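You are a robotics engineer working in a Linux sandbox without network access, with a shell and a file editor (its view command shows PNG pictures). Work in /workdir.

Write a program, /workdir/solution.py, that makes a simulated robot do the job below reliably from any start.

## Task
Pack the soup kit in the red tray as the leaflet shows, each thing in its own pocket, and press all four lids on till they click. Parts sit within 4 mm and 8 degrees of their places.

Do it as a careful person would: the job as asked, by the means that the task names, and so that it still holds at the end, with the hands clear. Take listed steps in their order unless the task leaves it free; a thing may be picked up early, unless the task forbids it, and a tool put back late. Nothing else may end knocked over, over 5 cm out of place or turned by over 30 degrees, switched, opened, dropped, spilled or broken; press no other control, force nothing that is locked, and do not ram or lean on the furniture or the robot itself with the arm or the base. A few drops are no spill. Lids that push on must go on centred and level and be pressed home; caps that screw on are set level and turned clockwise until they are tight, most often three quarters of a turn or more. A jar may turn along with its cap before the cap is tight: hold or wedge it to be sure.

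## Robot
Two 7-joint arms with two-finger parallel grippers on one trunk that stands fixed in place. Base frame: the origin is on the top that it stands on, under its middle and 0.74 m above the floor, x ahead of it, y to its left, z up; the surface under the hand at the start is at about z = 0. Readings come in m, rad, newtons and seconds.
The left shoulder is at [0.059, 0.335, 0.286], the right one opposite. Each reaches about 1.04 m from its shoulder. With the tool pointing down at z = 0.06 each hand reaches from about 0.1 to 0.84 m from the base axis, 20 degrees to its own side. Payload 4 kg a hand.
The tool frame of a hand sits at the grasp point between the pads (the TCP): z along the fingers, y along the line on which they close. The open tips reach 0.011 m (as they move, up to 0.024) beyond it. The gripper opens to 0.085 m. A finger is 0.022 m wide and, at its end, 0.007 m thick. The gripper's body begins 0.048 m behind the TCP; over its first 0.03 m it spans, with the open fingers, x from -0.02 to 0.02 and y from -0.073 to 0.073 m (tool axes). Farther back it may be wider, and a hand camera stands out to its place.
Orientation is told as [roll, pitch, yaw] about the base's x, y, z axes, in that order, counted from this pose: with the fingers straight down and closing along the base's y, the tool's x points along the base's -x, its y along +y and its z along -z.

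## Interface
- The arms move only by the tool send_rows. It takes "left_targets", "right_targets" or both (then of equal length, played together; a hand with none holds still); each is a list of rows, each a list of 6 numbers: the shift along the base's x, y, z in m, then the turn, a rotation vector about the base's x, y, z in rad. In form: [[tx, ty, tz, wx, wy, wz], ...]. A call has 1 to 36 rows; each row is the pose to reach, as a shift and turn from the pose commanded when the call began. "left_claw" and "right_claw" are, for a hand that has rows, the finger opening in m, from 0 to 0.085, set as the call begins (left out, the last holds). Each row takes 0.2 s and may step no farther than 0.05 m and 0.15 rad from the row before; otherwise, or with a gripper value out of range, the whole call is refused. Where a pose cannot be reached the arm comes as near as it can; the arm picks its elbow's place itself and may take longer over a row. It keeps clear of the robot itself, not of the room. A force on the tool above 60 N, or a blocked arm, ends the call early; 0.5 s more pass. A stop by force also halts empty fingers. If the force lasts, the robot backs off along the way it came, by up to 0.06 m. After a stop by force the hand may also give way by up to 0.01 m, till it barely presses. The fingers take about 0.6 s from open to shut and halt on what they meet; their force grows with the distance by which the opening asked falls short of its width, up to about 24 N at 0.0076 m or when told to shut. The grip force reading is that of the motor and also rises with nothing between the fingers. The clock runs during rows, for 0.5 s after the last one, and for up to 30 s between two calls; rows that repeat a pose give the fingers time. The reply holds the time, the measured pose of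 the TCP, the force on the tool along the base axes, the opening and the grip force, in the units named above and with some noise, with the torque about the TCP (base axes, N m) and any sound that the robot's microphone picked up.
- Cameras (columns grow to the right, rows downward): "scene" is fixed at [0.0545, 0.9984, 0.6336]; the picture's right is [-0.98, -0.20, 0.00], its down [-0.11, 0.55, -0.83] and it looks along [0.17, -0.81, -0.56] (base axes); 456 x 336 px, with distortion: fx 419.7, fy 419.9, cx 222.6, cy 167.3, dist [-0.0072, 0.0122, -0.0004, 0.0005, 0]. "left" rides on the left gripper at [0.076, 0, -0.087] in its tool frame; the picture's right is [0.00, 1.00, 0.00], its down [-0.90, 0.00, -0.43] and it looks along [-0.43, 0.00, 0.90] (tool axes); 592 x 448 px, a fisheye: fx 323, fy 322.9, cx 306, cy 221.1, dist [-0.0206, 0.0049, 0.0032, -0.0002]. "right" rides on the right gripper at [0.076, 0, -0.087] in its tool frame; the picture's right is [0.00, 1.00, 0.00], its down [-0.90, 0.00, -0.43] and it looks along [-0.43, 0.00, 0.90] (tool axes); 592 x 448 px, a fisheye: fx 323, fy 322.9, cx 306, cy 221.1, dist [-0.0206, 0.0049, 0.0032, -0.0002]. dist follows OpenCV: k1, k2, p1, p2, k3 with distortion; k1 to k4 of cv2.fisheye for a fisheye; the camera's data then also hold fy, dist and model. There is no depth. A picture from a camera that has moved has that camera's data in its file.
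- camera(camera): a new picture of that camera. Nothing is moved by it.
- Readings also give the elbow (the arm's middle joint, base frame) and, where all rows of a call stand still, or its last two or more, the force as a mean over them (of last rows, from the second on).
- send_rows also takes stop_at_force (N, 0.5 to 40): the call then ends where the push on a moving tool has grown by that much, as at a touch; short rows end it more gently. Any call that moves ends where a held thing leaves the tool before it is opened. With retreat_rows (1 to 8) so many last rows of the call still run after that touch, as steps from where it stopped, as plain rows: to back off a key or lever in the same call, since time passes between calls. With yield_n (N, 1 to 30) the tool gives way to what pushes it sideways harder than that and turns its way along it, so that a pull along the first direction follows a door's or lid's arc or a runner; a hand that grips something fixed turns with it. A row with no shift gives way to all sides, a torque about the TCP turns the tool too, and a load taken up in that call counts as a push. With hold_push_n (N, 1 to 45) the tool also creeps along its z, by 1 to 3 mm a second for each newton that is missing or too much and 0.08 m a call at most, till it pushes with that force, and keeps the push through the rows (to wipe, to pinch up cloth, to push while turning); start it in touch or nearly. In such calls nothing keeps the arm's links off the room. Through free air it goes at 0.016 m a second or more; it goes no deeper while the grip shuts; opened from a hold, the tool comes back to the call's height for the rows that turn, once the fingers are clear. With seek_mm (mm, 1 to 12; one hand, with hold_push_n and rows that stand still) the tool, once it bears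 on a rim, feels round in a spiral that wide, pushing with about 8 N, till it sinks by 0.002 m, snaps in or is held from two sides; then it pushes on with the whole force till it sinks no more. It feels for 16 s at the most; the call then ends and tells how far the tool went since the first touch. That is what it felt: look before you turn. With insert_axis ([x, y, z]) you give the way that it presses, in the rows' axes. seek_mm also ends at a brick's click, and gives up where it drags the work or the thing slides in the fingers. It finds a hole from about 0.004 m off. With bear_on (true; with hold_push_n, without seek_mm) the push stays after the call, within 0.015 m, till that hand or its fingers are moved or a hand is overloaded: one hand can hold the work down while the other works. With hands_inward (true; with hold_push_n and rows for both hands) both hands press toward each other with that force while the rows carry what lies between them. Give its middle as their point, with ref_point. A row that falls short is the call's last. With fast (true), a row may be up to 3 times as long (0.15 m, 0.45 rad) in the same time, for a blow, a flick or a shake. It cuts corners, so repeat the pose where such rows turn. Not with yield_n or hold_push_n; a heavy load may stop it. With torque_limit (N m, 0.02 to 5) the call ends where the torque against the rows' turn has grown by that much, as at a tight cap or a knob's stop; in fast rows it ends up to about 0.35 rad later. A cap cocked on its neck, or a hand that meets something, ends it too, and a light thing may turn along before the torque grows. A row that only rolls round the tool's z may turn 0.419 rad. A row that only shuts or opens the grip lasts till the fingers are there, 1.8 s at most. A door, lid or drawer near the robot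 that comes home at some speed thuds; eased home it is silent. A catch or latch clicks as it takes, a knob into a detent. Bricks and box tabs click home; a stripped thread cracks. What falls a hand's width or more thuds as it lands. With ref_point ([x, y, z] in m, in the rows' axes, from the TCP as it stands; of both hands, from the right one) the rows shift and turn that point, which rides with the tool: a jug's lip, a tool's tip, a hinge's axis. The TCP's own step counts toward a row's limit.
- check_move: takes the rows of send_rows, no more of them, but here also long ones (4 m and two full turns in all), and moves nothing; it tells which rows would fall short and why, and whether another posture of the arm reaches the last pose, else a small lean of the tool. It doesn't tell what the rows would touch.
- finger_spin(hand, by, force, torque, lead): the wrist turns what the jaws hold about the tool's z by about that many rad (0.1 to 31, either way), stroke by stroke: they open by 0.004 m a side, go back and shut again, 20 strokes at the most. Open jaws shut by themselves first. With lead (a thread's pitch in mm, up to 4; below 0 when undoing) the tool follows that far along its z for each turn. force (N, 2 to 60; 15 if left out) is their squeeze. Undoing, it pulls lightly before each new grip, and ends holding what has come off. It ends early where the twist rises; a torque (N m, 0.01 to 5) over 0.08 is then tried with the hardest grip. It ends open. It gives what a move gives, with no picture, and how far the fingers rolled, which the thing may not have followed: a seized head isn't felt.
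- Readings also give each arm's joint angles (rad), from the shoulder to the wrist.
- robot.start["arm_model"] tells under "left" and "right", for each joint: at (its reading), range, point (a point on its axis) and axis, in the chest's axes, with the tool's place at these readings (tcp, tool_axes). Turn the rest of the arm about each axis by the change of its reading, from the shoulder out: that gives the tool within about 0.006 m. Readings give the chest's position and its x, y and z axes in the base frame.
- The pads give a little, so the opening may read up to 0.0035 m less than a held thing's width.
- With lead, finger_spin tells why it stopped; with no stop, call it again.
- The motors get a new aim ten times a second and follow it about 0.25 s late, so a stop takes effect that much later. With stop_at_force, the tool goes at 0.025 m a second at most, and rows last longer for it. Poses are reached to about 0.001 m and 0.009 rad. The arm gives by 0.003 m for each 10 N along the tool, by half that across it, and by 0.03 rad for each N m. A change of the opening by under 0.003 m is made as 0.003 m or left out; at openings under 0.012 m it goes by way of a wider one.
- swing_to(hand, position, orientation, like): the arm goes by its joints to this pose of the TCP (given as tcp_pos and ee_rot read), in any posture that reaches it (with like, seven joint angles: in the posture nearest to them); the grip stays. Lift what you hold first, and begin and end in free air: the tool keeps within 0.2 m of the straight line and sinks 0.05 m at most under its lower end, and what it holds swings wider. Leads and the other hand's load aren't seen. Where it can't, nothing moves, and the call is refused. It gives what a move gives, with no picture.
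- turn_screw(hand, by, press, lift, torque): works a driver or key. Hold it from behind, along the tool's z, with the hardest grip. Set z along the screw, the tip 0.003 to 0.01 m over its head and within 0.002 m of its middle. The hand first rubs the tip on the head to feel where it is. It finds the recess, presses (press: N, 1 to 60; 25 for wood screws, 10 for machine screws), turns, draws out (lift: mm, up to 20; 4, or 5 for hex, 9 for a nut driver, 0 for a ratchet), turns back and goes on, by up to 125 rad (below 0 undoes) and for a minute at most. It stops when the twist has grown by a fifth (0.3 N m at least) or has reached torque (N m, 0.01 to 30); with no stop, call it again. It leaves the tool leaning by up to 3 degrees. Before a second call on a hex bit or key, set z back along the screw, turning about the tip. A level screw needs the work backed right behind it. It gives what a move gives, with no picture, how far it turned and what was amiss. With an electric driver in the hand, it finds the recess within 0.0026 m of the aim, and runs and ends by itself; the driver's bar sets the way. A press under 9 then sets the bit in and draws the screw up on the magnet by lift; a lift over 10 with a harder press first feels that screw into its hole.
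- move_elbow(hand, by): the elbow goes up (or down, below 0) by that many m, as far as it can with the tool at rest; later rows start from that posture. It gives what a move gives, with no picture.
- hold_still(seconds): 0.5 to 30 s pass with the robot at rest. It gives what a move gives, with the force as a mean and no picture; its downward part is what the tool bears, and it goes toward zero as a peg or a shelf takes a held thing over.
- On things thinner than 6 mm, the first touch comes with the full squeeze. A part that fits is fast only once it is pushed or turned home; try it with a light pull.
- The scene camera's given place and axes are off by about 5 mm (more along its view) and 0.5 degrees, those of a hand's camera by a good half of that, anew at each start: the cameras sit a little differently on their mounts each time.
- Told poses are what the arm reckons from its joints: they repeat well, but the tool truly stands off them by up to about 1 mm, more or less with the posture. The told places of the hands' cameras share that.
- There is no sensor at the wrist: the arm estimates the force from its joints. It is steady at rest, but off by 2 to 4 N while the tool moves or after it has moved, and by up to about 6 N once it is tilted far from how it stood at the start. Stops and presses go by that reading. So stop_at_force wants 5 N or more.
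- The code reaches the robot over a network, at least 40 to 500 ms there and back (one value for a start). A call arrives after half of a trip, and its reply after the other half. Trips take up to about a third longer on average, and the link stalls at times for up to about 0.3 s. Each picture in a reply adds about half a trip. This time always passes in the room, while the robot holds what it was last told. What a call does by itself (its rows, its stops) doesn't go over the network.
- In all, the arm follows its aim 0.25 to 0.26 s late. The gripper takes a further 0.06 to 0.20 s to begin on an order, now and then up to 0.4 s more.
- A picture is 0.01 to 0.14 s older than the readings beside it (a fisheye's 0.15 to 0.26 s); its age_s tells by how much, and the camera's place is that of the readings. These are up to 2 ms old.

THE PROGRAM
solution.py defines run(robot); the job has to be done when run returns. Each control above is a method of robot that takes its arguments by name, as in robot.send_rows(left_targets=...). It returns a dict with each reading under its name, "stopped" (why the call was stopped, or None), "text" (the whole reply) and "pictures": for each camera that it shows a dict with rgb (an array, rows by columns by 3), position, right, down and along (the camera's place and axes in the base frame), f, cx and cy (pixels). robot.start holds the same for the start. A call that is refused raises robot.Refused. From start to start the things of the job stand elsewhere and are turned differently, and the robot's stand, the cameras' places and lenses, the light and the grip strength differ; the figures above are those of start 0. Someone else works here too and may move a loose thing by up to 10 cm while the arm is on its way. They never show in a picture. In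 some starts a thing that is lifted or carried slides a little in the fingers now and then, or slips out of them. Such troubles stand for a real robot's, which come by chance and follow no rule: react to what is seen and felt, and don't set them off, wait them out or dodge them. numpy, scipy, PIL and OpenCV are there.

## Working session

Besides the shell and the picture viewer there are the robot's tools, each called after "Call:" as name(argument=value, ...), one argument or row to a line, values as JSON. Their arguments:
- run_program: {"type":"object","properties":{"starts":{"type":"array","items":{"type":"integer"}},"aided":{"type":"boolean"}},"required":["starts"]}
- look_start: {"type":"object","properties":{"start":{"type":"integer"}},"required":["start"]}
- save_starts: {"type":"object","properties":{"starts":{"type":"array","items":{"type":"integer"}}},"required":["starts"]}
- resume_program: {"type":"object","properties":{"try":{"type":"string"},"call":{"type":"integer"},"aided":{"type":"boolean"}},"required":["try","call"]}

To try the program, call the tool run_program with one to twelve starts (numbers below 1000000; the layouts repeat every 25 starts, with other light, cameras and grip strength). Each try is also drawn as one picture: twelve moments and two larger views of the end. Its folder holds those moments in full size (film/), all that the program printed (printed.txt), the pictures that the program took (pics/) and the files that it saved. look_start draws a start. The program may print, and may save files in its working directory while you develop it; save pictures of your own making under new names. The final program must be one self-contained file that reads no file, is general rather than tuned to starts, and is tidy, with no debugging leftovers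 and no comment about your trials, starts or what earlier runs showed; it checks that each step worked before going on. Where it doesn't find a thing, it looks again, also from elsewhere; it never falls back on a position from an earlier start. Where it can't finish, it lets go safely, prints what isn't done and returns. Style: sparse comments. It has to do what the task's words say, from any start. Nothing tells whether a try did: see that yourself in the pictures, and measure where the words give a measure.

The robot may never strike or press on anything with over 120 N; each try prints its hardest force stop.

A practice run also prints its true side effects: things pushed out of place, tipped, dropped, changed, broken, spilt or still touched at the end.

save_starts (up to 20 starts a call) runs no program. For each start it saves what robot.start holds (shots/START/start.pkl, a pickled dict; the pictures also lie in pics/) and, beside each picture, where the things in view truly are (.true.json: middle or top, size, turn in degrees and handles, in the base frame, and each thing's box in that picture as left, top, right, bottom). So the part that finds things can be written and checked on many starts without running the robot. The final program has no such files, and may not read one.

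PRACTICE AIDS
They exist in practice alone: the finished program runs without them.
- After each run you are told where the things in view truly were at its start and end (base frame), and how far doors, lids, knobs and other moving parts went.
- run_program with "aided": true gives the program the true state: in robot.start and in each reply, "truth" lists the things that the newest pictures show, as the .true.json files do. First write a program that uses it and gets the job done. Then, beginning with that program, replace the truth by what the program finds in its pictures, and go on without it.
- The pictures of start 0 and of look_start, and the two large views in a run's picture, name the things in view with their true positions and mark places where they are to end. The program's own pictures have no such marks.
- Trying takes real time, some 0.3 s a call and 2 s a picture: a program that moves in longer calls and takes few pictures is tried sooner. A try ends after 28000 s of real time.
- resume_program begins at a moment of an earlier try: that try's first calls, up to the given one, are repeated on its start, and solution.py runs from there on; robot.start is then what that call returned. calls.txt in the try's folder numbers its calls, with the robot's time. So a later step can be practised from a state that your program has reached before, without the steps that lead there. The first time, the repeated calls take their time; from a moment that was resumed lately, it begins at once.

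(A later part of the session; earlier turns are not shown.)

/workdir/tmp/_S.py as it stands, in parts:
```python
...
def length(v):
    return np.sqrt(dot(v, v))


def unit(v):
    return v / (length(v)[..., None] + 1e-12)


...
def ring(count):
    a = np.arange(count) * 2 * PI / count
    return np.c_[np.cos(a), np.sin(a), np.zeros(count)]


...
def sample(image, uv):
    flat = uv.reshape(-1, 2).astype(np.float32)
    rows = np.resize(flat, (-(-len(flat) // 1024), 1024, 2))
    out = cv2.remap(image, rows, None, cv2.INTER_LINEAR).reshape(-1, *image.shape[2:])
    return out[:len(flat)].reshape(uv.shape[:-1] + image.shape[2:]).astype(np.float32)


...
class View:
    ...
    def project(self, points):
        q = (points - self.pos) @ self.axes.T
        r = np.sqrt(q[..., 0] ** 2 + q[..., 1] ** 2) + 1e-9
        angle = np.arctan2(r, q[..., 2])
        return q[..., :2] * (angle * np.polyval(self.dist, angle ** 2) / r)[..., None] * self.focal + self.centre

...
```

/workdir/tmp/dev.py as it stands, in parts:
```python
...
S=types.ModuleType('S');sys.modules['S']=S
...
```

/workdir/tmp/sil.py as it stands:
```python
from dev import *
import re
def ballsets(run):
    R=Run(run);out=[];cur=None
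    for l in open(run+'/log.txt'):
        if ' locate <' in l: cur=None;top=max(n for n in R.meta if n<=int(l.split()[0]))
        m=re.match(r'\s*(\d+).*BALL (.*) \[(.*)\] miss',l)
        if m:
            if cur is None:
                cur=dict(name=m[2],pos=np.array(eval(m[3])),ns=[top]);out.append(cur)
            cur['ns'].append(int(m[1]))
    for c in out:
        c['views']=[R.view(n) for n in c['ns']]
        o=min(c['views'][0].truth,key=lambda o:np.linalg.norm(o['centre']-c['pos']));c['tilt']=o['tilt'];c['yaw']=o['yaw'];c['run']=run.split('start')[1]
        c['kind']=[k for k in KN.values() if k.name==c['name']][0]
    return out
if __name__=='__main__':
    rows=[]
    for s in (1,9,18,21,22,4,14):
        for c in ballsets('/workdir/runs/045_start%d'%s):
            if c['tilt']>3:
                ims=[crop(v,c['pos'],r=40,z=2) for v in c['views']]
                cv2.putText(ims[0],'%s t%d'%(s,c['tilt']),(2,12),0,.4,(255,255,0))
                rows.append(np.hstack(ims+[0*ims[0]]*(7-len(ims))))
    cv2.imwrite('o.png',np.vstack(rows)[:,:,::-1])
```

View /workdir/tmp/o.png

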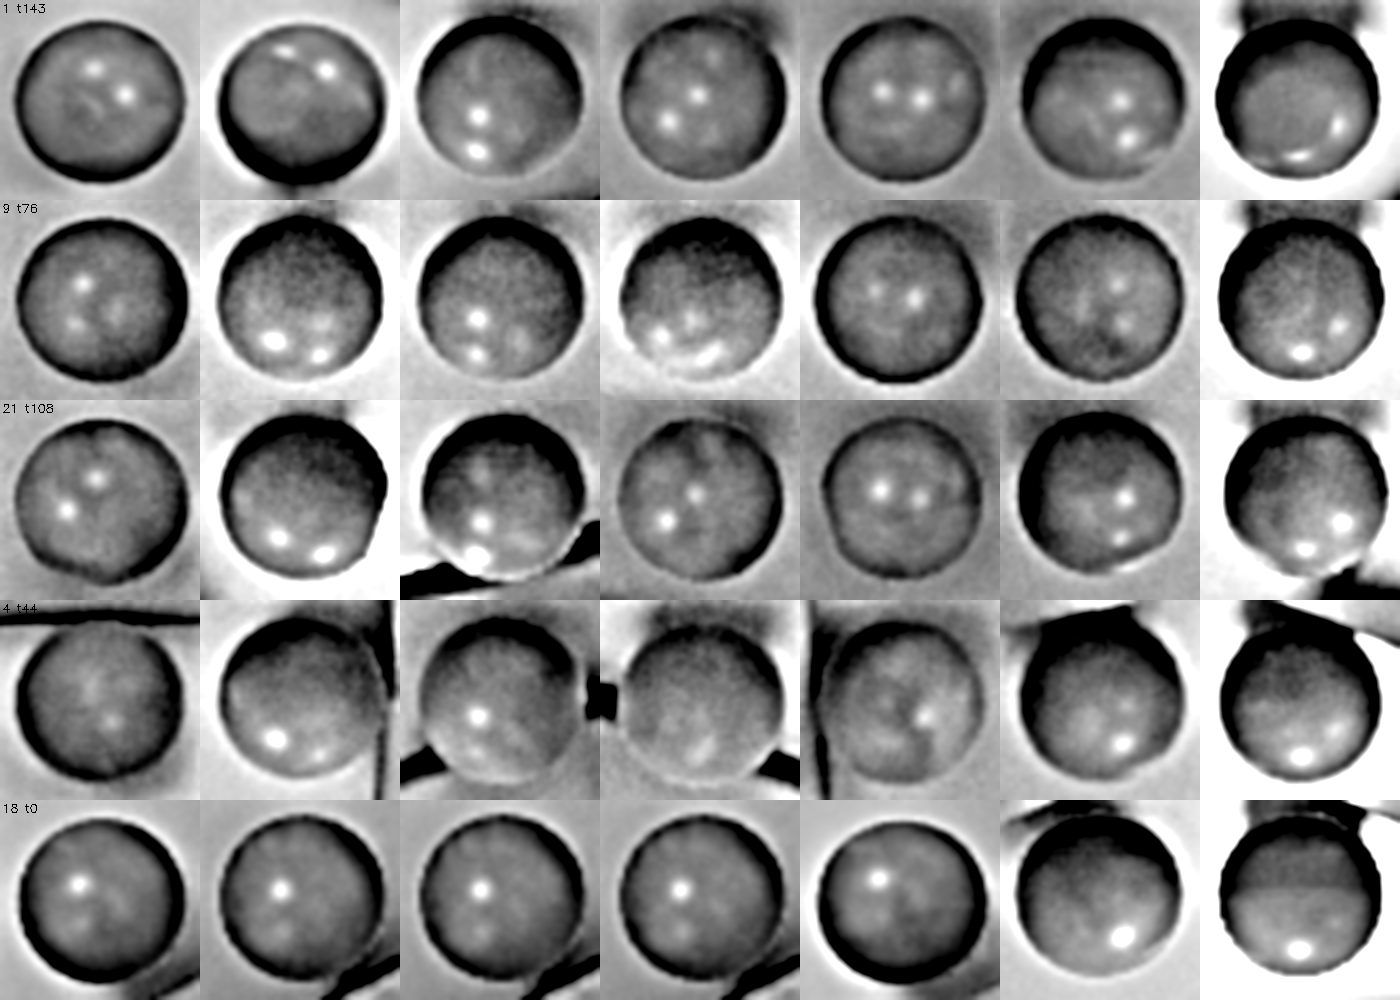

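```bash
cd /workdir/tmp; cat > sil4.py <<'E'
from sil import *
import pickle,os
def radii(v,pos,R0,N=72):
    pos=pos.copy()
    for it in range(3):
        ray=S.unit(pos-v.pos);a=S.unit(np.cross(ray,[0.6,0.8,0]));b=np.cross(ray,a)
        u=S.ring(N)[:,:1]*a+S.ring(N)[:,1:2]*b
        s=R0/np.linalg.norm(pos-v.pos);u=u*np.sqrt(1-s*s)-ray*s
        r=R0+np.arange(-0.003,0.0026,0.0001)
        rgb=S.sample(v.rgb,v.project(pos+r[None,:,None]*u[:,None]))
        rgb=(np.roll(rgb,1,0)+2*rgb+np.roll(rgb,-1,0))/4
        t=np.sqrt(rgb)@S.OPPONENTS*[1,2.5,2.5]
        g=np.linalg.norm(t[:,6:]-t[:,:-6],axis=2)
        k=g.argmax(1)
        w=np.clip(g-g.max(1,keepdims=True)*0.6,0,None)*(abs(np.arange(g.shape[1])-k[:,None])<10)
        rr=w@r[3:-3]/w.sum(1)
        A=np.c_[S.ring(N)[:,:2],np.ones(N)];W=np.ones(N)
        for _ in range(10):
            x=np.linalg.lstsq(A*W[:,None],rr*W,rcond=None)[0];W=1/np.sqrt(1+((rr-A@x)/0.0002)**2)
        pos=pos+x[0]*a+x[1]*b
    return u,rr-A@x,g.max(1),pos,x[2]
def tri(views,ps):
    M=np.array([np.eye(3)-np.outer(*[S.unit(p-v.pos)]*2) for v,p in zip(views,ps)])
    x=np.linalg.solve(M.sum(0),np.einsum('nij,nj',M,np.array(ps)))
    return x,np.sqrt(np.mean([S.length(m@(p-x))**2 for m,p in zip(M,ps)]))
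if __name__=='__main__':
  for s in (1,9,18,21,22,4,14):
    for c in ballsets('/workdir/runs/045_start%d'%s):
        r=[radii(v,c['pos'],c['kind'].half[0]) for v in c['views']]
        x,e=tri(c['views'],[q[3] for q in r])
        print(s,c['name'].ljust(10),c['views'][0].hand.name[0],'t%3d'%c['tilt'],'z %.2f'%((x[2]-c['pos'][2]+c['kind'].half[2])*1000),'res %.2f'%(e*1000),'R %.2f'%(1000*np.mean([q[4] for q in r])),(c['pos']*1000).round())
E
python3 sil4.py
```

```text
1 lime       l t143 z 12.67 res 0.23 R 13.14 [328. 566.  13.]
1 egg        l t142 z 11.13 res 0.33 R 11.48 [550. 453.  12.]
1 black ball l t  0 z 12.42 res 0.44 R 13.79 [157. 460.  13.]
1 black ball r t  0 z 12.86 res 0.47 R 13.84 [148. 288.  13.]
1 black ball r t  0 z 12.57 res 0.45 R 13.74 [225. 282.  23.]
1 white ball l t  0 z 11.82 res 0.42 R 14.40 [311. 479.  23.]
1 white ball l t  0 z 12.00 res 0.28 R 14.37 [313. 407.  23.]
1 white ball r t  0 z 11.93 res 0.45 R 14.48 [313. 333.  23.]
9 lime       l t 76 z 12.68 res 0.25 R 13.21 [349. 592.  13.]
9 black ball r t  0 z 11.07 res 0.34 R 14.04 [163. 330.  13.]
9 black ball l t  0 z 12.96 res 0.43 R 13.95 [230. 483.  23.]
9 black ball r t  0 z 12.39 res 0.46 R 13.91 [264. 170.  23.]
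9 white ball l t  0 z 12.25 res 0.21 R 14.33 [313. 407.  23.]
9 white ball r t  0 z 11.41 res 0.24 R 14.41 [312. 334.  23.]
9 white ball r t  0 z 11.47 res 0.24 R 14.31 [136. 493.  13.]
18 black ball r t 52 z 11.26 res 0.30 R 13.90 [173. 200.  13.]
18 lime       r t  0 z 11.45 res 0.24 R 13.16 [314. 438.  13.]
18 egg        l t  0 z 11.14 res 0.28 R 11.58 [496. 393.  22.]
18 black ball r t  0 z 11.29 res 0.20 R 13.95 [151. 377.  13.]
18 black ball r t  0 z 12.65 res 0.40 R 14.01 [229. 382.  23.]
18 white ball r t  0 z 11.86 res 0.27 R 14.28 [311. 234.  23.]
18 white ball r t  0 z 11.98 res 0.29 R 14.52 [310. 379.  23.]
18 white ball r t  0 z 11.62 res 0.75 R 14.23 [142. 129.  13.]
21 egg        l t  0 z 10.65 res 0.17 R 11.64 [438. 487.  22.]
21 lime       l t108 z 11.86 res 0.22 R 13.17 [313. 554.  13.]
21 black ball l t  0 z 11.85 res 0.36 R 13.88 [138. 475.  13.]
21 black ball r t  0 z 12.58 res 0.33 R 13.66 [155. 311.  13.]
21 black ball r t  0 z 12.42 res 0.41 R 13.83 [258. 309.  23.]
21 white ball r t  0 z 11.84 res 0.35 R 14.48 [313. 408.  23.]
21 white ball l t  0 z 11.48 res 0.37 R 14.41 [311. 480.  23.]
21 white ball r t  0 z 12.31 res 0.18 R 14.05 [152. 183.  13.]
22 lime       r t  0 z 12.71 res 0.34 R 13.18 [178. 430.  13.]
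22 egg        r t 76 z 12.36 res 0.35 R 11.62 [529. 314.  12.]
22 black ball r t  0 z 13.06 res 0.49 R 13.67 [296. 249.  23.]
22 black ball r t  0 z 13.47 res 0.46 R 13.89 [230. 383.  23.]
22 black ball r t  0 z 12.92 res 0.35 R 13.85 [230. 308.  23.]
22 white ball r t  0 z 12.61 res 0.41 R 14.34 [310. 380.  23.]
22 white ball r t  0 z 12.57 res 0.41 R 14.32 [312. 309.  23.]
22 white ball r t  0 z 12.41 res 0.43 R 14.03 [136. 102.  13.]
4 egg        l t  0 z 11.36 res 0.30 R 11.55 [487. 485.  22.]
4 lime       l t 44 z 13.01 res 0.24 R 13.03 [368. 534.  13.]
4 black ball r t  0 z 11.91 res 0.56 R 13.85 [139. 264.  13.]
4 black ball r t  0 z 12.52 res 0.52 R 13.66 [245. 223.  23.]
4 black ball r t  0 z 11.04 res 0.36 R 13.94 [150. 337.  13.]
4 white ball l t  0 z 12.60 res 0.23 R 14.46 [309. 479.  23.]
4 white ball l t  0 z 12.33 res 0.32 R 14.42 [311. 408.  23.]
4 white ball r t  0 z 12.26 res 0.28 R 14.47 [311. 335.  23.]
14 lime       l t  0 z 12.41 res 0.16 R 13.05 [383. 462.  23.]
14 egg        l t107 z 10.87 res 0.12 R 11.34 [542. 520.  12.]
14 black ball r t  0 z 12.98 res 0.20 R 13.94 [137. 280.  13.]
14 black ball l t  0 z 12.99 res 0.52 R 13.81 [229. 483.  23.]
14 black ball r t  0 z 12.38 res 0.20 R 14.11 [230. 407.  23.]
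14 white ball r t  0 z 12.38 res 0.26 R 14.38 [311. 335.  23.]
14 white ball r t  0 z 12.40 res 0.25 R 14.05 [156. 342.  13.]
14 white ball r t  0 z 12.05 res 0.19 R 14.20 [152. 446.  13.]
```

```bash
cd /workdir/tmp; cat > sil5.py <<'E'
from sil4 import *
def cands(tilts=(0,44,76,108,143),N=36):
    out=[(0,0)]+[(t,a) for t in tilts[1:] for a in np.arange(N)*360/N]
    t,a=np.radians(out).T
    return np.array(out),-np.c_[np.sin(t)*np.cos(a),np.sin(t)*np.sin(a),np.cos(t)]
def costs(P,kind,n,alpha=26,prol=0.0,sig=0.00025):
    tot=0
    A=np.c_[S.ring(72)[:,:2],np.ones(72)]
    for u,r,g,pos,R in P:
        c=n@u.T
        # silhouette of a clipped sphere
        ray=S.unit(u.mean(0));e=S.unit(u-u.mean(0))
        dl=np.arcsin(np.clip(n@ray,-1,1))[:,None]-np.arcsin(np.linalg.norm(u.mean(0)))
        m=S.unit(n-np.outer(n@ray,ray))
        half=np.arccos(np.clip(np.cos(np.radians(alpha))/np.cos(dl),-1,1))
        depth=1-np.cos(np.clip(np.radians(alpha)-abs(dl),0,None))
        phi=np.arccos(np.clip(m@e.T,-1,1))
        model=-R*depth*np.clip(1-(phi/(half+1e-6))**2,0,None)+R*prol*c**2
        d=r-model;W=np.ones(d.shape)
        for _ in range(4):
            x=np.linalg.solve(np.einsum('ki,ia,ib->kab',W,A,A),((W*d)@A)[...,None])[...,0];res=d-x@A.T;W=1/(1+(res/sig)**2)
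        tot=tot+np.log1p((res/sig)**2).sum(1)
    return tot
if __name__=='__main__':
  C=[c for s in (1,9,18,21,22,4,14) for c in ballsets('/workdir/runs/045_start%d'%s) if c['kind'] in (S.EGG,S.LIME)]
  for c in C: c['P']=[radii(v,c['pos'],c['kind'].half[0]) for v in c['views']]
  ta,n=cands()
  for alpha,prol in ((26,0.035),(30,0.045)):
    for c in C:
        k=costs(c['P'],c['kind'],n,alpha,prol*(c['kind'] is S.EGG));k=k[0]-k
        print(c['run'].rjust(2),c['name'].ljust(5),'t%3d'%c['tilt'],' | '.join('%3d: %6.1f az %3d'%(t,k[ta[:,0]==t].max(),ta[ta[:,0]==t][k[ta[:,0]==t].argmax(),1]) for t in (44,76,108,143)))
    print()
E
python3 sil5.py
```

```text
 1 lime  t143  44:    4.4 az 200 |  76:   -2.3 az  90 | 108:  -13.8 az   0 | 143:    0.0 az 160
 1 egg   t142  44:   96.2 az 160 |  76:   40.2 az 150 | 108:   56.7 az 330 | 143:   91.9 az 330
 9 lime  t 76  44:    3.4 az  90 |  76:    5.8 az 270 | 108:   -3.1 az  50 | 143:    1.1 az 190
18 lime  t  0  44:    9.9 az  70 |  76:   -1.9 az 310 | 108:  -14.9 az 140 | 143:    0.2 az  10
18 egg   t  0  44:  -22.0 az 170 |  76:  -42.1 az 160 | 108:  -37.0 az 330 | 143:  -20.9 az 350
21 egg   t  0  44:  -28.2 az 210 |  76:  -63.2 az 330 | 108:  -58.0 az   0 | 143:  -37.1 az 110
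21 lime  t108  44:    5.8 az 100 |  76:    1.9 az  90 | 108:   36.5 az  80 | 143:    0.4 az 150
22 lime  t  0  44:    3.6 az  90 |  76:   -2.7 az 200 | 108:    8.3 az 220 | 143:    0.3 az  10
22 egg   t 76  44:   89.1 az   0 |  76:  148.2 az   0 | 108:  114.6 az  10 | 143:   57.1 az  10
 4 egg   t  0  44:  -21.7 az 270 |  76:  -32.9 az 100 | 108:  -27.3 az 290 | 143:  -27.1 az 300
 4 lime  t 44  44:    6.9 az 150 |  76:   -0.7 az 330 | 108:   -3.6 az 300 | 143:   -6.3 az 180
14 lime  t  0  44:    5.4 az   0 |  76:   -1.8 az  80 | 108:    1.6 az 190 | 143:    4.9 az 190
14 egg   t107  44:   66.5 az 160 |  76:   67.9 az 180 | 108:  129.7 az 340 | 143:   49.9 az 340

 1 lime  t143  44:   -0.1 az 330 |  76:  -13.0 az  80 | 108:  -37.1 az 260 | 143:   -0.4 az 160
 1 egg   t142  44:  110.8 az 160 |  76:   27.1 az 150 | 108:   52.4 az 330 | 143:  109.0 az 330
 9 lime  t 76  44:    1.0 az   0 |  76:   -8.2 az 270 | 108:  -14.5 az  50 | 143:    1.7 az 190
18 lime  t  0  44:    0.0 az 210 |  76:  -14.2 az 320 | 108:  -47.3 az 140 | 143:    0.1 az  20
18 egg   t  0  44:  -33.7 az 160 |  76:  -56.2 az 150 | 108:  -54.4 az 330 | 143:  -31.2 az 350
21 egg   t  0  44:  -41.7 az 210 |  76:  -75.2 az 330 | 108:  -76.0 az 340 | 143:  -52.5 az 110
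21 lime  t108  44:   -0.0 az   0 |  76:    4.9 az  90 | 108:   21.7 az  90 | 143:    0.6 az 160
22 lime  t  0  44:    1.1 az  80 |  76:  -15.7 az 200 | 108:  -14.8 az 210 | 143:    0.3 az  20
22 egg   t 76  44:  101.5 az   0 |  76:  155.1 az   0 | 108:  114.9 az  10 | 143:   72.3 az  10
 4 egg   t  0  44:  -39.6 az 260 |  76:  -48.3 az 100 | 108:  -43.7 az 290 | 143:  -40.1 az 300
 4 lime  t 44  44:   -1.9 az 160 |  76:   -9.2 az 330 | 108:  -16.9 az 300 | 143:  -15.5 az 180
14 lime  t  0  44:    2.2 az   0 |  76:   -8.0 az  80 | 108:  -11.2 az 180 | 143:   -1.5 az 180
14 egg   t107  44:   75.7 az 170 |  76:   68.5 az 180 | 108:  142.7 az 340 | 143:   55.0 az 340
```

```bash
cd /workdir && ls && wc -l src/* && cat src/a_base.py src/b_hand.py
```

```text
log.txt
pics
runs
shots
solution.py
src
start0
texts.txt
tmp
views.jsonl
  292 src/a_base.py
  124 src/b_hand.py
  143 src/c_things.py
  249 src/d_world.py
  186 src/e_plan.py
  398 src/f_job.py
 1392 total
"""Packs the soup kit into the red tray in the leaflet's order and presses the four lids on."""
from dataclasses import dataclass, replace
from functools import lru_cache

import cv2
import numpy as np
from scipy.ndimage import binary_fill_holes, distance_transform_edt, map_coordinates, maximum_filter
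from scipy.optimize import least_squares
from scipy.spatial.transform import Rotation

PI = np.pi
UP = np.array([0.0, 0.0, 1.0])
DOWN_TOOL = np.diag([-1.0, 1.0, -1.0])


def turn(vector):
    return Rotation.from_rotvec(vector).as_matrix()


def yawed(angle):
    return turn(np.multiply.outer(angle, UP))


def pitched(angle):
    return turn(np.multiply.outer(angle, [0.0, 1.0, 0.0]))


def tool_axes(yaw, pitch=0.0):
    return yawed(yaw) @ pitched(pitch) @ DOWN_TOOL


def dot(a, b):
    return np.einsum("...i,...i", a, b)


def length(v):
    return np.sqrt(dot(v, v))


def unit(v):
    return v / (length(v)[..., None] + 1e-12)


def wrap(angle, period=2 * PI):
    return (angle + period / 2) % period - period / 2


def heading(axes):
    return np.arctan2(axes[..., 1, 0], axes[..., 0, 0])


def ring(count):
    a = np.arange(count) * 2 * PI / count
    return np.c_[np.cos(a), np.sin(a), np.zeros(count)]


# ---------------------------------------------------------------- the gripper

CAMERA_AT = np.array([0.076, 0.0, -0.087])


def tip_reach(opening):
    return min(0.024, np.sqrt(0.05715 ** 2 - (opening / 2 - 0.0049) ** 2) - 0.032)


def box_points(lo, hi, step):
    axes = [np.linspace(a, b, int(np.ceil((b - a) / step)) + 1) for a, b in zip(lo, hi)]
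    p = np.stack(np.meshgrid(*axes), -1).reshape(-1, 3)
    return p[(np.isclose(p, lo) | np.isclose(p, hi)).any(1)]


@lru_cache(None)
def finger_parts(opening_mm):
    """Surface points of the fingers' parts, in the tool frame."""
    half, tip = opening_mm / 2000, tip_reach(opening_mm / 1000)

    def link(a, b):
        ends = np.linspace([0, *a], [0, *b], 7)
        return (ends[:, None] + box_points([-0.019, -0.006, -0.006], [0.019, 0.006, 0.006], 0.013)).reshape(-1, 3)

    parts = [box_points([-0.011, half, tip - 0.038], [0.011, half + 0.0075, tip], 0.0045),
             box_points([-0.0075, half + 0.0075, tip - 0.042], [0.0075, half + 0.014, tip - 0.006], 0.004),
             link((half + 0.007, tip - 0.046), (0.013, -0.078)),
             link((half + 0.026, tip - 0.052), (0.060 + half * 0.15, tip - 0.099))]
    return parts + [p * [1, -1, 1] for p in parts]


@lru_cache(None)
def fingers(*openings):
    return np.vstack([part for opening in openings for part in finger_parts(round(opening * 1000))])


PALM = box_points([-0.02, -0.04, -0.095], [0.02, 0.04, -0.048], 0.014)
BODY = np.vstack([PALM,
                  box_points([-0.057, -0.026, -0.116], [-0.03, 0.026, -0.074], 0.014),
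                  box_points([0.06, -0.022, -0.115], [0.1, 0.022, -0.078], 0.014),
                  box_points([0.04, -0.046, -0.162], [0.09, 0.046, -0.138], 0.024),
                  *[ring(16) * 0.042 - UP * z for z in np.arange(0.095, 0.36, 0.035)]])


# ---------------------------------------------------------------- pictures


MAT_COLOUR = np.array([85.0, 120.0, 96.0])
SLOPE_UNIT = 1 / 8192
OPPONENTS = np.array([[1 / 3, 1, 0.5], [1 / 3, -1, 0.5], [1 / 3, 0, -1]], np.float32)


def sample(image, uv):
    flat = uv.reshape(-1, 2).astype(np.float32)
    rows = np.resize(flat, (-(-len(flat) // 1024), 1024, 2))
    out = cv2.remap(image, rows, None, cv2.INTER_LINEAR).reshape(-1, *image.shape[2:])
    return out[:len(flat)].reshape(uv.shape[:-1] + image.shape[2:]).astype(np.float32)


def tones(rgb):
    """Brightness, red against green and yellow against blue, on a log scale."""
    return np.log(rgb + 25) @ OPPONENTS


class View:
    """A hand camera's picture, white-balanced on the mat, with the fingers masked out."""

    def __init__(self, picture, hand):
        self.hand, self.tcp, self.tool = hand, hand.pos, hand.axes
        self.told_pos = np.array(picture["position"], float)
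        self.told_axes = Rotation.from_matrix([picture[k] for k in ("right", "down", "along")]).as_matrix()
        self.focal = np.array([picture["f"], picture["fy"]])
        self.centre = np.array([picture["cx"], picture["cy"]])
        self.dist = np.r_[np.array(picture["dist"])[3::-1], 1.0]
        self.mount(hand.mount)

        rgb = cv2.GaussianBlur(picture["rgb"].astype(np.float32), (0, 0), 0.8)
        r, g, b = np.moveaxis(rgb, 2, 0)
        mat = rgb[(g > 1.3 * r) & (g > 1.12 * b) & (b > 0.85 * r) & (g > 45)]
        if len(mat) > 15000:
            hand.gain = MAT_COLOUR / np.median(mat, 0)
        rgb *= hand.gain
        self.rgb = cv2.convertScaleAbs(rgb)
        soft = cv2.GaussianBlur(rgb, (0, 0), 0.6) @ OPPONENTS * np.float32([1, 2.5, 2.5])
        light = cv2.GaussianBlur(soft[..., 0], (0, 0), 8)[..., None] + 25
        self.slope = [np.int16(cv2.Sobel(soft, cv2.CV_32F, *d, scale=1 / 8) / light / SLOPE_UNIT) for d in ((1, 0), (0, 1))]

        hidden = np.zeros(rgb.shape[:2], np.uint8)
        for part in finger_parts(round(hand.opening * 1000)) + [PALM]:
            uv = self.project(self.tcp + part @ self.tool.T)
            cv2.fillConvexPoly(hidden, cv2.convexHull(uv.astype(np.int32)), 1)
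        v, u = np.indices(hidden.shape)
        hidden[np.hypot(u - self.centre[0], v - self.centre[1]) > 325] = 1
        hidden[[0, -1]] = hidden[:, [0, -1]] = 1
        self.free = 1 - cv2.dilate(hidden, np.ones((7, 7)))

    def mount(self, error):
        self.pos = self.told_pos + error[:3] @ self.told_axes
        self.axes = turn(error[3:6]) @ self.told_axes

    def project(self, points):
        q = (points - self.pos) @ self.axes.T
        r = np.sqrt(q[..., 0] ** 2 + q[..., 1] ** 2) + 1e-9
        angle = np.arctan2(r, q[..., 2])
        return q[..., :2] * (angle * np.polyval(self.dist, angle ** 2) / r)[..., None] * self.focal + self.centre

    def across(self, points, tangents):
        """Pixels of edge points, and the edges' normals in the picture."""
        uv = self.project(points)
        t = unit(self.project(points + 0.0005 * tangents) - uv)
        return uv, np.stack([-t[..., 1], t[..., 0]], -1)

    def colours(self, points):
        uv = self.project(points)
        return sample(self.rgb, uv), sample(self.free, uv) > 0


def steepness(view, points):
    ray = view.pos - points
    return (ray[..., 2] ** 2 / dot(ray, ray)) ** 5 / ray[..., 2] ** 2


class Grid:
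    """A level raster over the work area."""

    def __init__(self, lo, hi, step):
        self.lo, self.step = np.array(lo, float), step
        self.xy = np.stack(np.meshgrid(*[np.arange(a, b, step) for a, b in zip(lo, hi)], indexing="ij"), -1)

    def at(self, z):
        return np.dstack([self.xy, np.broadcast_to(z, self.xy.shape[:2])])

    def mosaic(self, views, z):
        """Mean colours at height z, steep near views counting most, and where any view reaches."""
        points = self.at(z)
        total, weight = np.zeros(points.shape), np.zeros(points.shape[:2])
        for view in views:
            rgb, free = view.colours(points)
            w = free * steepness(view, points)
            total += rgb * w[..., None]
            weight += w
        return (total / (weight[..., None] + 1e-9)).astype(np.float32), weight > 0.1

    def patches(self, mask):
        count, labels = cv2.connectedComponents(mask.astype(np.uint8))
        return [self.xy[labels == k] for k in range(1, count)]


AREA = Grid((0.02, -0.45), (0.72, 0.85), 0.002)


def rectangle(xy):
    """Middle, heading of the short side, and (short, long) size of the smallest rectangle round points."""
    middle, size, degrees = cv2.minAreaRect((xy * 1000).astype(np.float32))
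    yaw = np.radians(degrees) + (PI / 2 if size[0] > size[1] else 0)
    return np.array(middle) / 1000, wrap(yaw, PI), np.sort(size) / 1000


def opened(mask, size):
    return cv2.morphologyEx(mask.astype(np.uint8), cv2.MORPH_OPEN, cv2.getStructuringElement(cv2.MORPH_ELLIPSE, (size, size)))


def closed(mask, size):
    return cv2.morphologyEx(mask.astype(np.uint8), cv2.MORPH_CLOSE, cv2.getStructuringElement(cv2.MORPH_ELLIPSE, (size, size)))


# ---------------------------------------------------------------- the tray

MAT_TOP = 0.010
FLOOR, POCKET_TOP, RIM = MAT_TOP + 0.003, MAT_TOP + 0.011, MAT_TOP + 0.041
TRAY_HALF = np.array([0.085, 0.110])
WALL = 0.002


def placed(local, pose):
    return local @ yawed(pose[2]).T + [pose[0], pose[1], 0.0]


def tray_outline(view, pose, span):
    """Finds the rim's outer edge near where pose puts it: (tray points, pixels, normals, share found)."""
    eye = (view.pos - [pose[0], pose[1], 0]) @ yawed(pose[2])
    local, tangents = [], []
    for out in ring(4).round():
        along = np.cross(UP, out)
        reach, extent = abs(out[:2]) @ TRAY_HALF, abs(along[:2]) @ TRAY_HALF - 0.008
        if eye @ out < reach - 0.02:  # a wall seen edge-on is too thin to measure
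            local.append(out * reach + UP * RIM + np.linspace(-extent, extent, 50)[:, None] * along)
            tangents.append(np.tile(along, (50, 1)))
    local, tangents = np.vstack(local), np.vstack(tangents) @ yawed(pose[2]).T
    uv, normal = view.across(placed(local, pose), tangents)
    steps = np.arange(-span, span + 0.1, 0.25)
    line = uv[:, None] + steps[:, None] * normal[:, None]
    rgb = sample(view.rgb, line)
    profile = rgb @ [1, -1.6, 0]
    fall = profile[:, :-4] - profile[:, 4:]
    peak = fall.argmax(1)
    w = np.clip(fall - fall.max(1, keepdims=True) / 2, 0, None) * (abs(np.arange(fall.shape[1]) - peak[:, None]) < 12)
    offset = w @ steps[2:-2] / (w.sum(1) + 1e-9)
    free = sample(view.free, line).all(1)
    found = free & (rgb[:, 0, 0] > rgb[:, 0, 1] + 6) & (profile[:, -1] < np.minimum(profile[:, 0] - 35, -30))
    return local[found], (uv + offset[:, None] * normal)[found], normal[found], found.sum() / max(free.sum(), 40)


def fit_tray(views, pose, calibrate=False):
    """Refines the tray's pose, and with calibrate the mount of the views' camera. None if it isn't there."""
    hand = views[0].hand
    start = np.r_[pose, hand.mount]
    x, free = start.copy(), len(start) if calibrate else 3

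    def misses(head):
        full = np.r_[head, x[free:]]
        out = [(full - start)[:3] * 60, full[3:9] * 100, full[9:] * 10]
        for view, (local, uv, normal, _) in zip(views, outlines):
            if calibrate:
                view.mount(full[3:])
            out.append(((view.project(placed(local, full[:3])) - uv) * normal).sum(1) + full[9])
        return np.concatenate(out)

    for span in (22, 12, 6, 5):
        outlines = [tray_outline(view, x[:3], span) for view in views]
        x[:free] = least_squares(misses, x[:free], loss="soft_l1", f_scale=0.3, x_scale=0.001).x
    if max(o[3] for o in outlines) < 0.5 or np.median(abs(misses(x[:free])[10:])) > 0.6:
        return None
    hand.mount = x[3:]
    return x[:3]


def find_tray(views):
    rgb, seen = AREA.mosaic(views, RIM - 0.015)
    best, pose = 0.82, None
    for xy in AREA.patches(opened(binary_fill_holes(closed(seen & (rgb[..., 0] > 1.9 * rgb[..., 1]), 5)), 9)):
        middle, yaw, size = rectangle(xy)
        filled = len(xy) * AREA.step ** 2 / size.prod()
        if (abs(size - 2 * TRAY_HALF) < 0.035).all() and filled > best:
            best, pose = filled, np.r_[middle, yaw]
    return pose
# ---------------------------------------------------------------- the arms

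SHOULDER = np.array([0.06, 0.33, 0.2858])
UPPER_ARM, FOREARM, WRIST = 0.4208, 0.3143, 0.3095
JOINT_LOW = np.array([-3.05, -2.19, -3.05, 0.04, -3.05, -2.04, -3.05])
JOINT_HIGH = np.array([3.05, 2.19, 3.05, 2.53, 3.05, 2.04, 3.05])


class Trouble(Exception):
    """A step did not go as planned."""


class Hand:
    def __init__(self, robot, name):
        self.robot, self.name, self.side = robot, name, 1 if name == "left" else -1
        self.shoulder = SHOULDER * [1, self.side, 1]
        self.mount, self.gain = np.zeros(7), np.ones(3)
        self.clicked = False
        self.read(robot.start)

    def read(self, reply):
        keys = "tcp_pos", "ee_rot", "force", "joint angles", "opening", "finger_force"
        self.pos, rpy, self.force, self.joints, self.opening, self.pinch = (np.array(reply[f"{self.name}_{key}"]) for key in keys)
        self.axes = Rotation.from_euler("xyz", rpy).as_matrix() @ DOWN_TOOL
        self.clicked |= "snap" in reply["text"]
        return reply

    def posture(self, pos, axes):
        """Joint angles with the elbow up."""
        wrist = pos - WRIST * axes[:, 2] - self.shoulder
        azimuth = np.arctan2(wrist[1], wrist[0])
        bend = np.arccos(np.clip((wrist @ wrist - UPPER_ARM ** 2 - FOREARM ** 2) / (2 * UPPER_ARM * FOREARM), -1, 1))
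        lean = (np.arctan2(np.hypot(*wrist[:2]), wrist[2])
                - np.arctan2(FOREARM * np.sin(bend), UPPER_ARM + FOREARM * np.cos(bend)))
        a, b, c = Rotation.from_matrix((yawed(azimuth) @ pitched(lean + bend)).T @ axes @ yawed(PI)).as_euler("ZYZ")
        if abs(a) > PI / 2:
            a, b, c = wrap(a + PI), -b, wrap(c + PI)
        return np.array([-self.side * azimuth, lean, 0, bend, self.side * a, b, self.side * c])

    def slack(self, pos, axes):
        """How far the joints stay from their limits, the wrist from lying straight and the arm from the other one."""
        joints = self.posture(pos, axes)
        reach, other = (pos - WRIST * axes[:, 2] - self.shoulder)[:2], self.shoulder[:2] * [0, -2]
        apart = length(other - reach * np.clip(other @ reach / (reach @ reach), 0, 1))
        return min(np.min(joints - JOINT_LOW), np.min(JOINT_HIGH - joints), joints[5] - 0.2, 4 * (apart - 0.105))

    def way(self, start, end, step, turn_step=0.11):
        """Poses from start to end, turning the way round that the wrist's range allows."""
        ends = []
        for pos, axes in (start, end):
            side = np.cross(-UP, axes[:, 2])
            lean = unit(side) * np.arctan2(length(side), -axes[2, 2])
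            joints = self.posture(pos, axes)
            rough = -self.side * (joints[0] + joints[6]) - PI
            ends.append(np.r_[pos, lean, rough + wrap(heading(turn(-lean) @ axes @ DOWN_TOOL) - rough)])
        d = ends[1] - ends[0]
        x = np.linspace(*ends, int(2 + max(length(d[:3]) / step, (length(d[3:6]) + abs(d[6])) / turn_step)))[1:]
        return x[:, :3], turn(x[:, 3:6]) @ yawed(x[:, 6]) @ DOWN_TOOL

    def send(self, rows, claw=None, **options):
        """Plays rows and tells whether a touch ended them."""
        options[f"{self.name}_targets"] = rows.tolist()
        if claw is not None:
            options[f"{self.name}_claw"] = float(claw)
        stopped = self.read(self.robot.send_rows(**options))["stopped"]
        if stopped and rows.any() and "as much as was asked" not in stopped:
            raise Trouble(stopped)
        return bool(stopped)

    def move(self, pos, axes=None, step=0.025, **options):
        places, turns = self.way((self.pos, self.axes), (pos, self.axes if axes is None else axes), step)
        for k in range(0, len(places), 24):
            rows = np.c_[places[k:k + 24] - self.pos, Rotation.from_matrix(turns[k:k + 24] @ self.axes.T).as_rotvec()]
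            if self.send(np.vstack([rows, rows[-1]]), **options):
                return False
        return True

    def slide(self, pos):
        shifts = np.linspace(0, pos - self.pos, 12)
        self.send(np.c_[shifts, 0 * shifts])

    def settle(self, pos, axes, tolerance=0.0005):
        for _ in range(6):
            if length((self.pos - pos) * [1, 1, 0.4]) < tolerance and abs(heading(self.axes @ axes.T)) < 0.005:
                break
            self.move(pos, axes, step=0.005)

    def lower(self, pos, axes, step=0.002):
        """Feels its way to pos and tells whether it got there. A stop only counts when it repeats."""
        for attempt in range(6):
            before = self.pos
            if self.move(pos, axes, step, stop_at_force=6) or attempt and length(self.pos - before) < 0.001:
                break
        return self.pos[2] - pos[2] < 0.0015

    def pause(self):
        self.send(np.zeros((1, 6)))

    def grip(self, opening):
        self.send(np.zeros((5, 6)), claw=opening)

    def clasp(self, force, narrowest):
        """Shuts by the smallest steps that the gripper makes, till the pads press with this force."""
        for step in (0.0022, 0.0026, 0.0028, 0.0028):
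            self.grip(self.opening - step)
            readings = [self.pinch]
            for _ in range(2):
                self.pause()
                readings.append(self.pinch)
            if np.mean(readings) > force or self.opening < narrowest:
                break

    def swing(self, pos, axes):
        orientation = Rotation.from_matrix(axes @ DOWN_TOOL).as_euler("xyz").tolist()
        self.read(self.robot.swing_to(hand=self.name, position=pos.tolist(), orientation=orientation,
                                      like=self.posture(pos, axes).tolist()))

    def raise_elbow(self):
        if abs(self.joints[2]) > 0.3:
            self.read(self.robot.move_elbow(hand=self.name, by=0.2))

    def look(self):
        self.pause()
        return View(self.robot.camera(camera=self.name)["pictures"][self.name], self)
```

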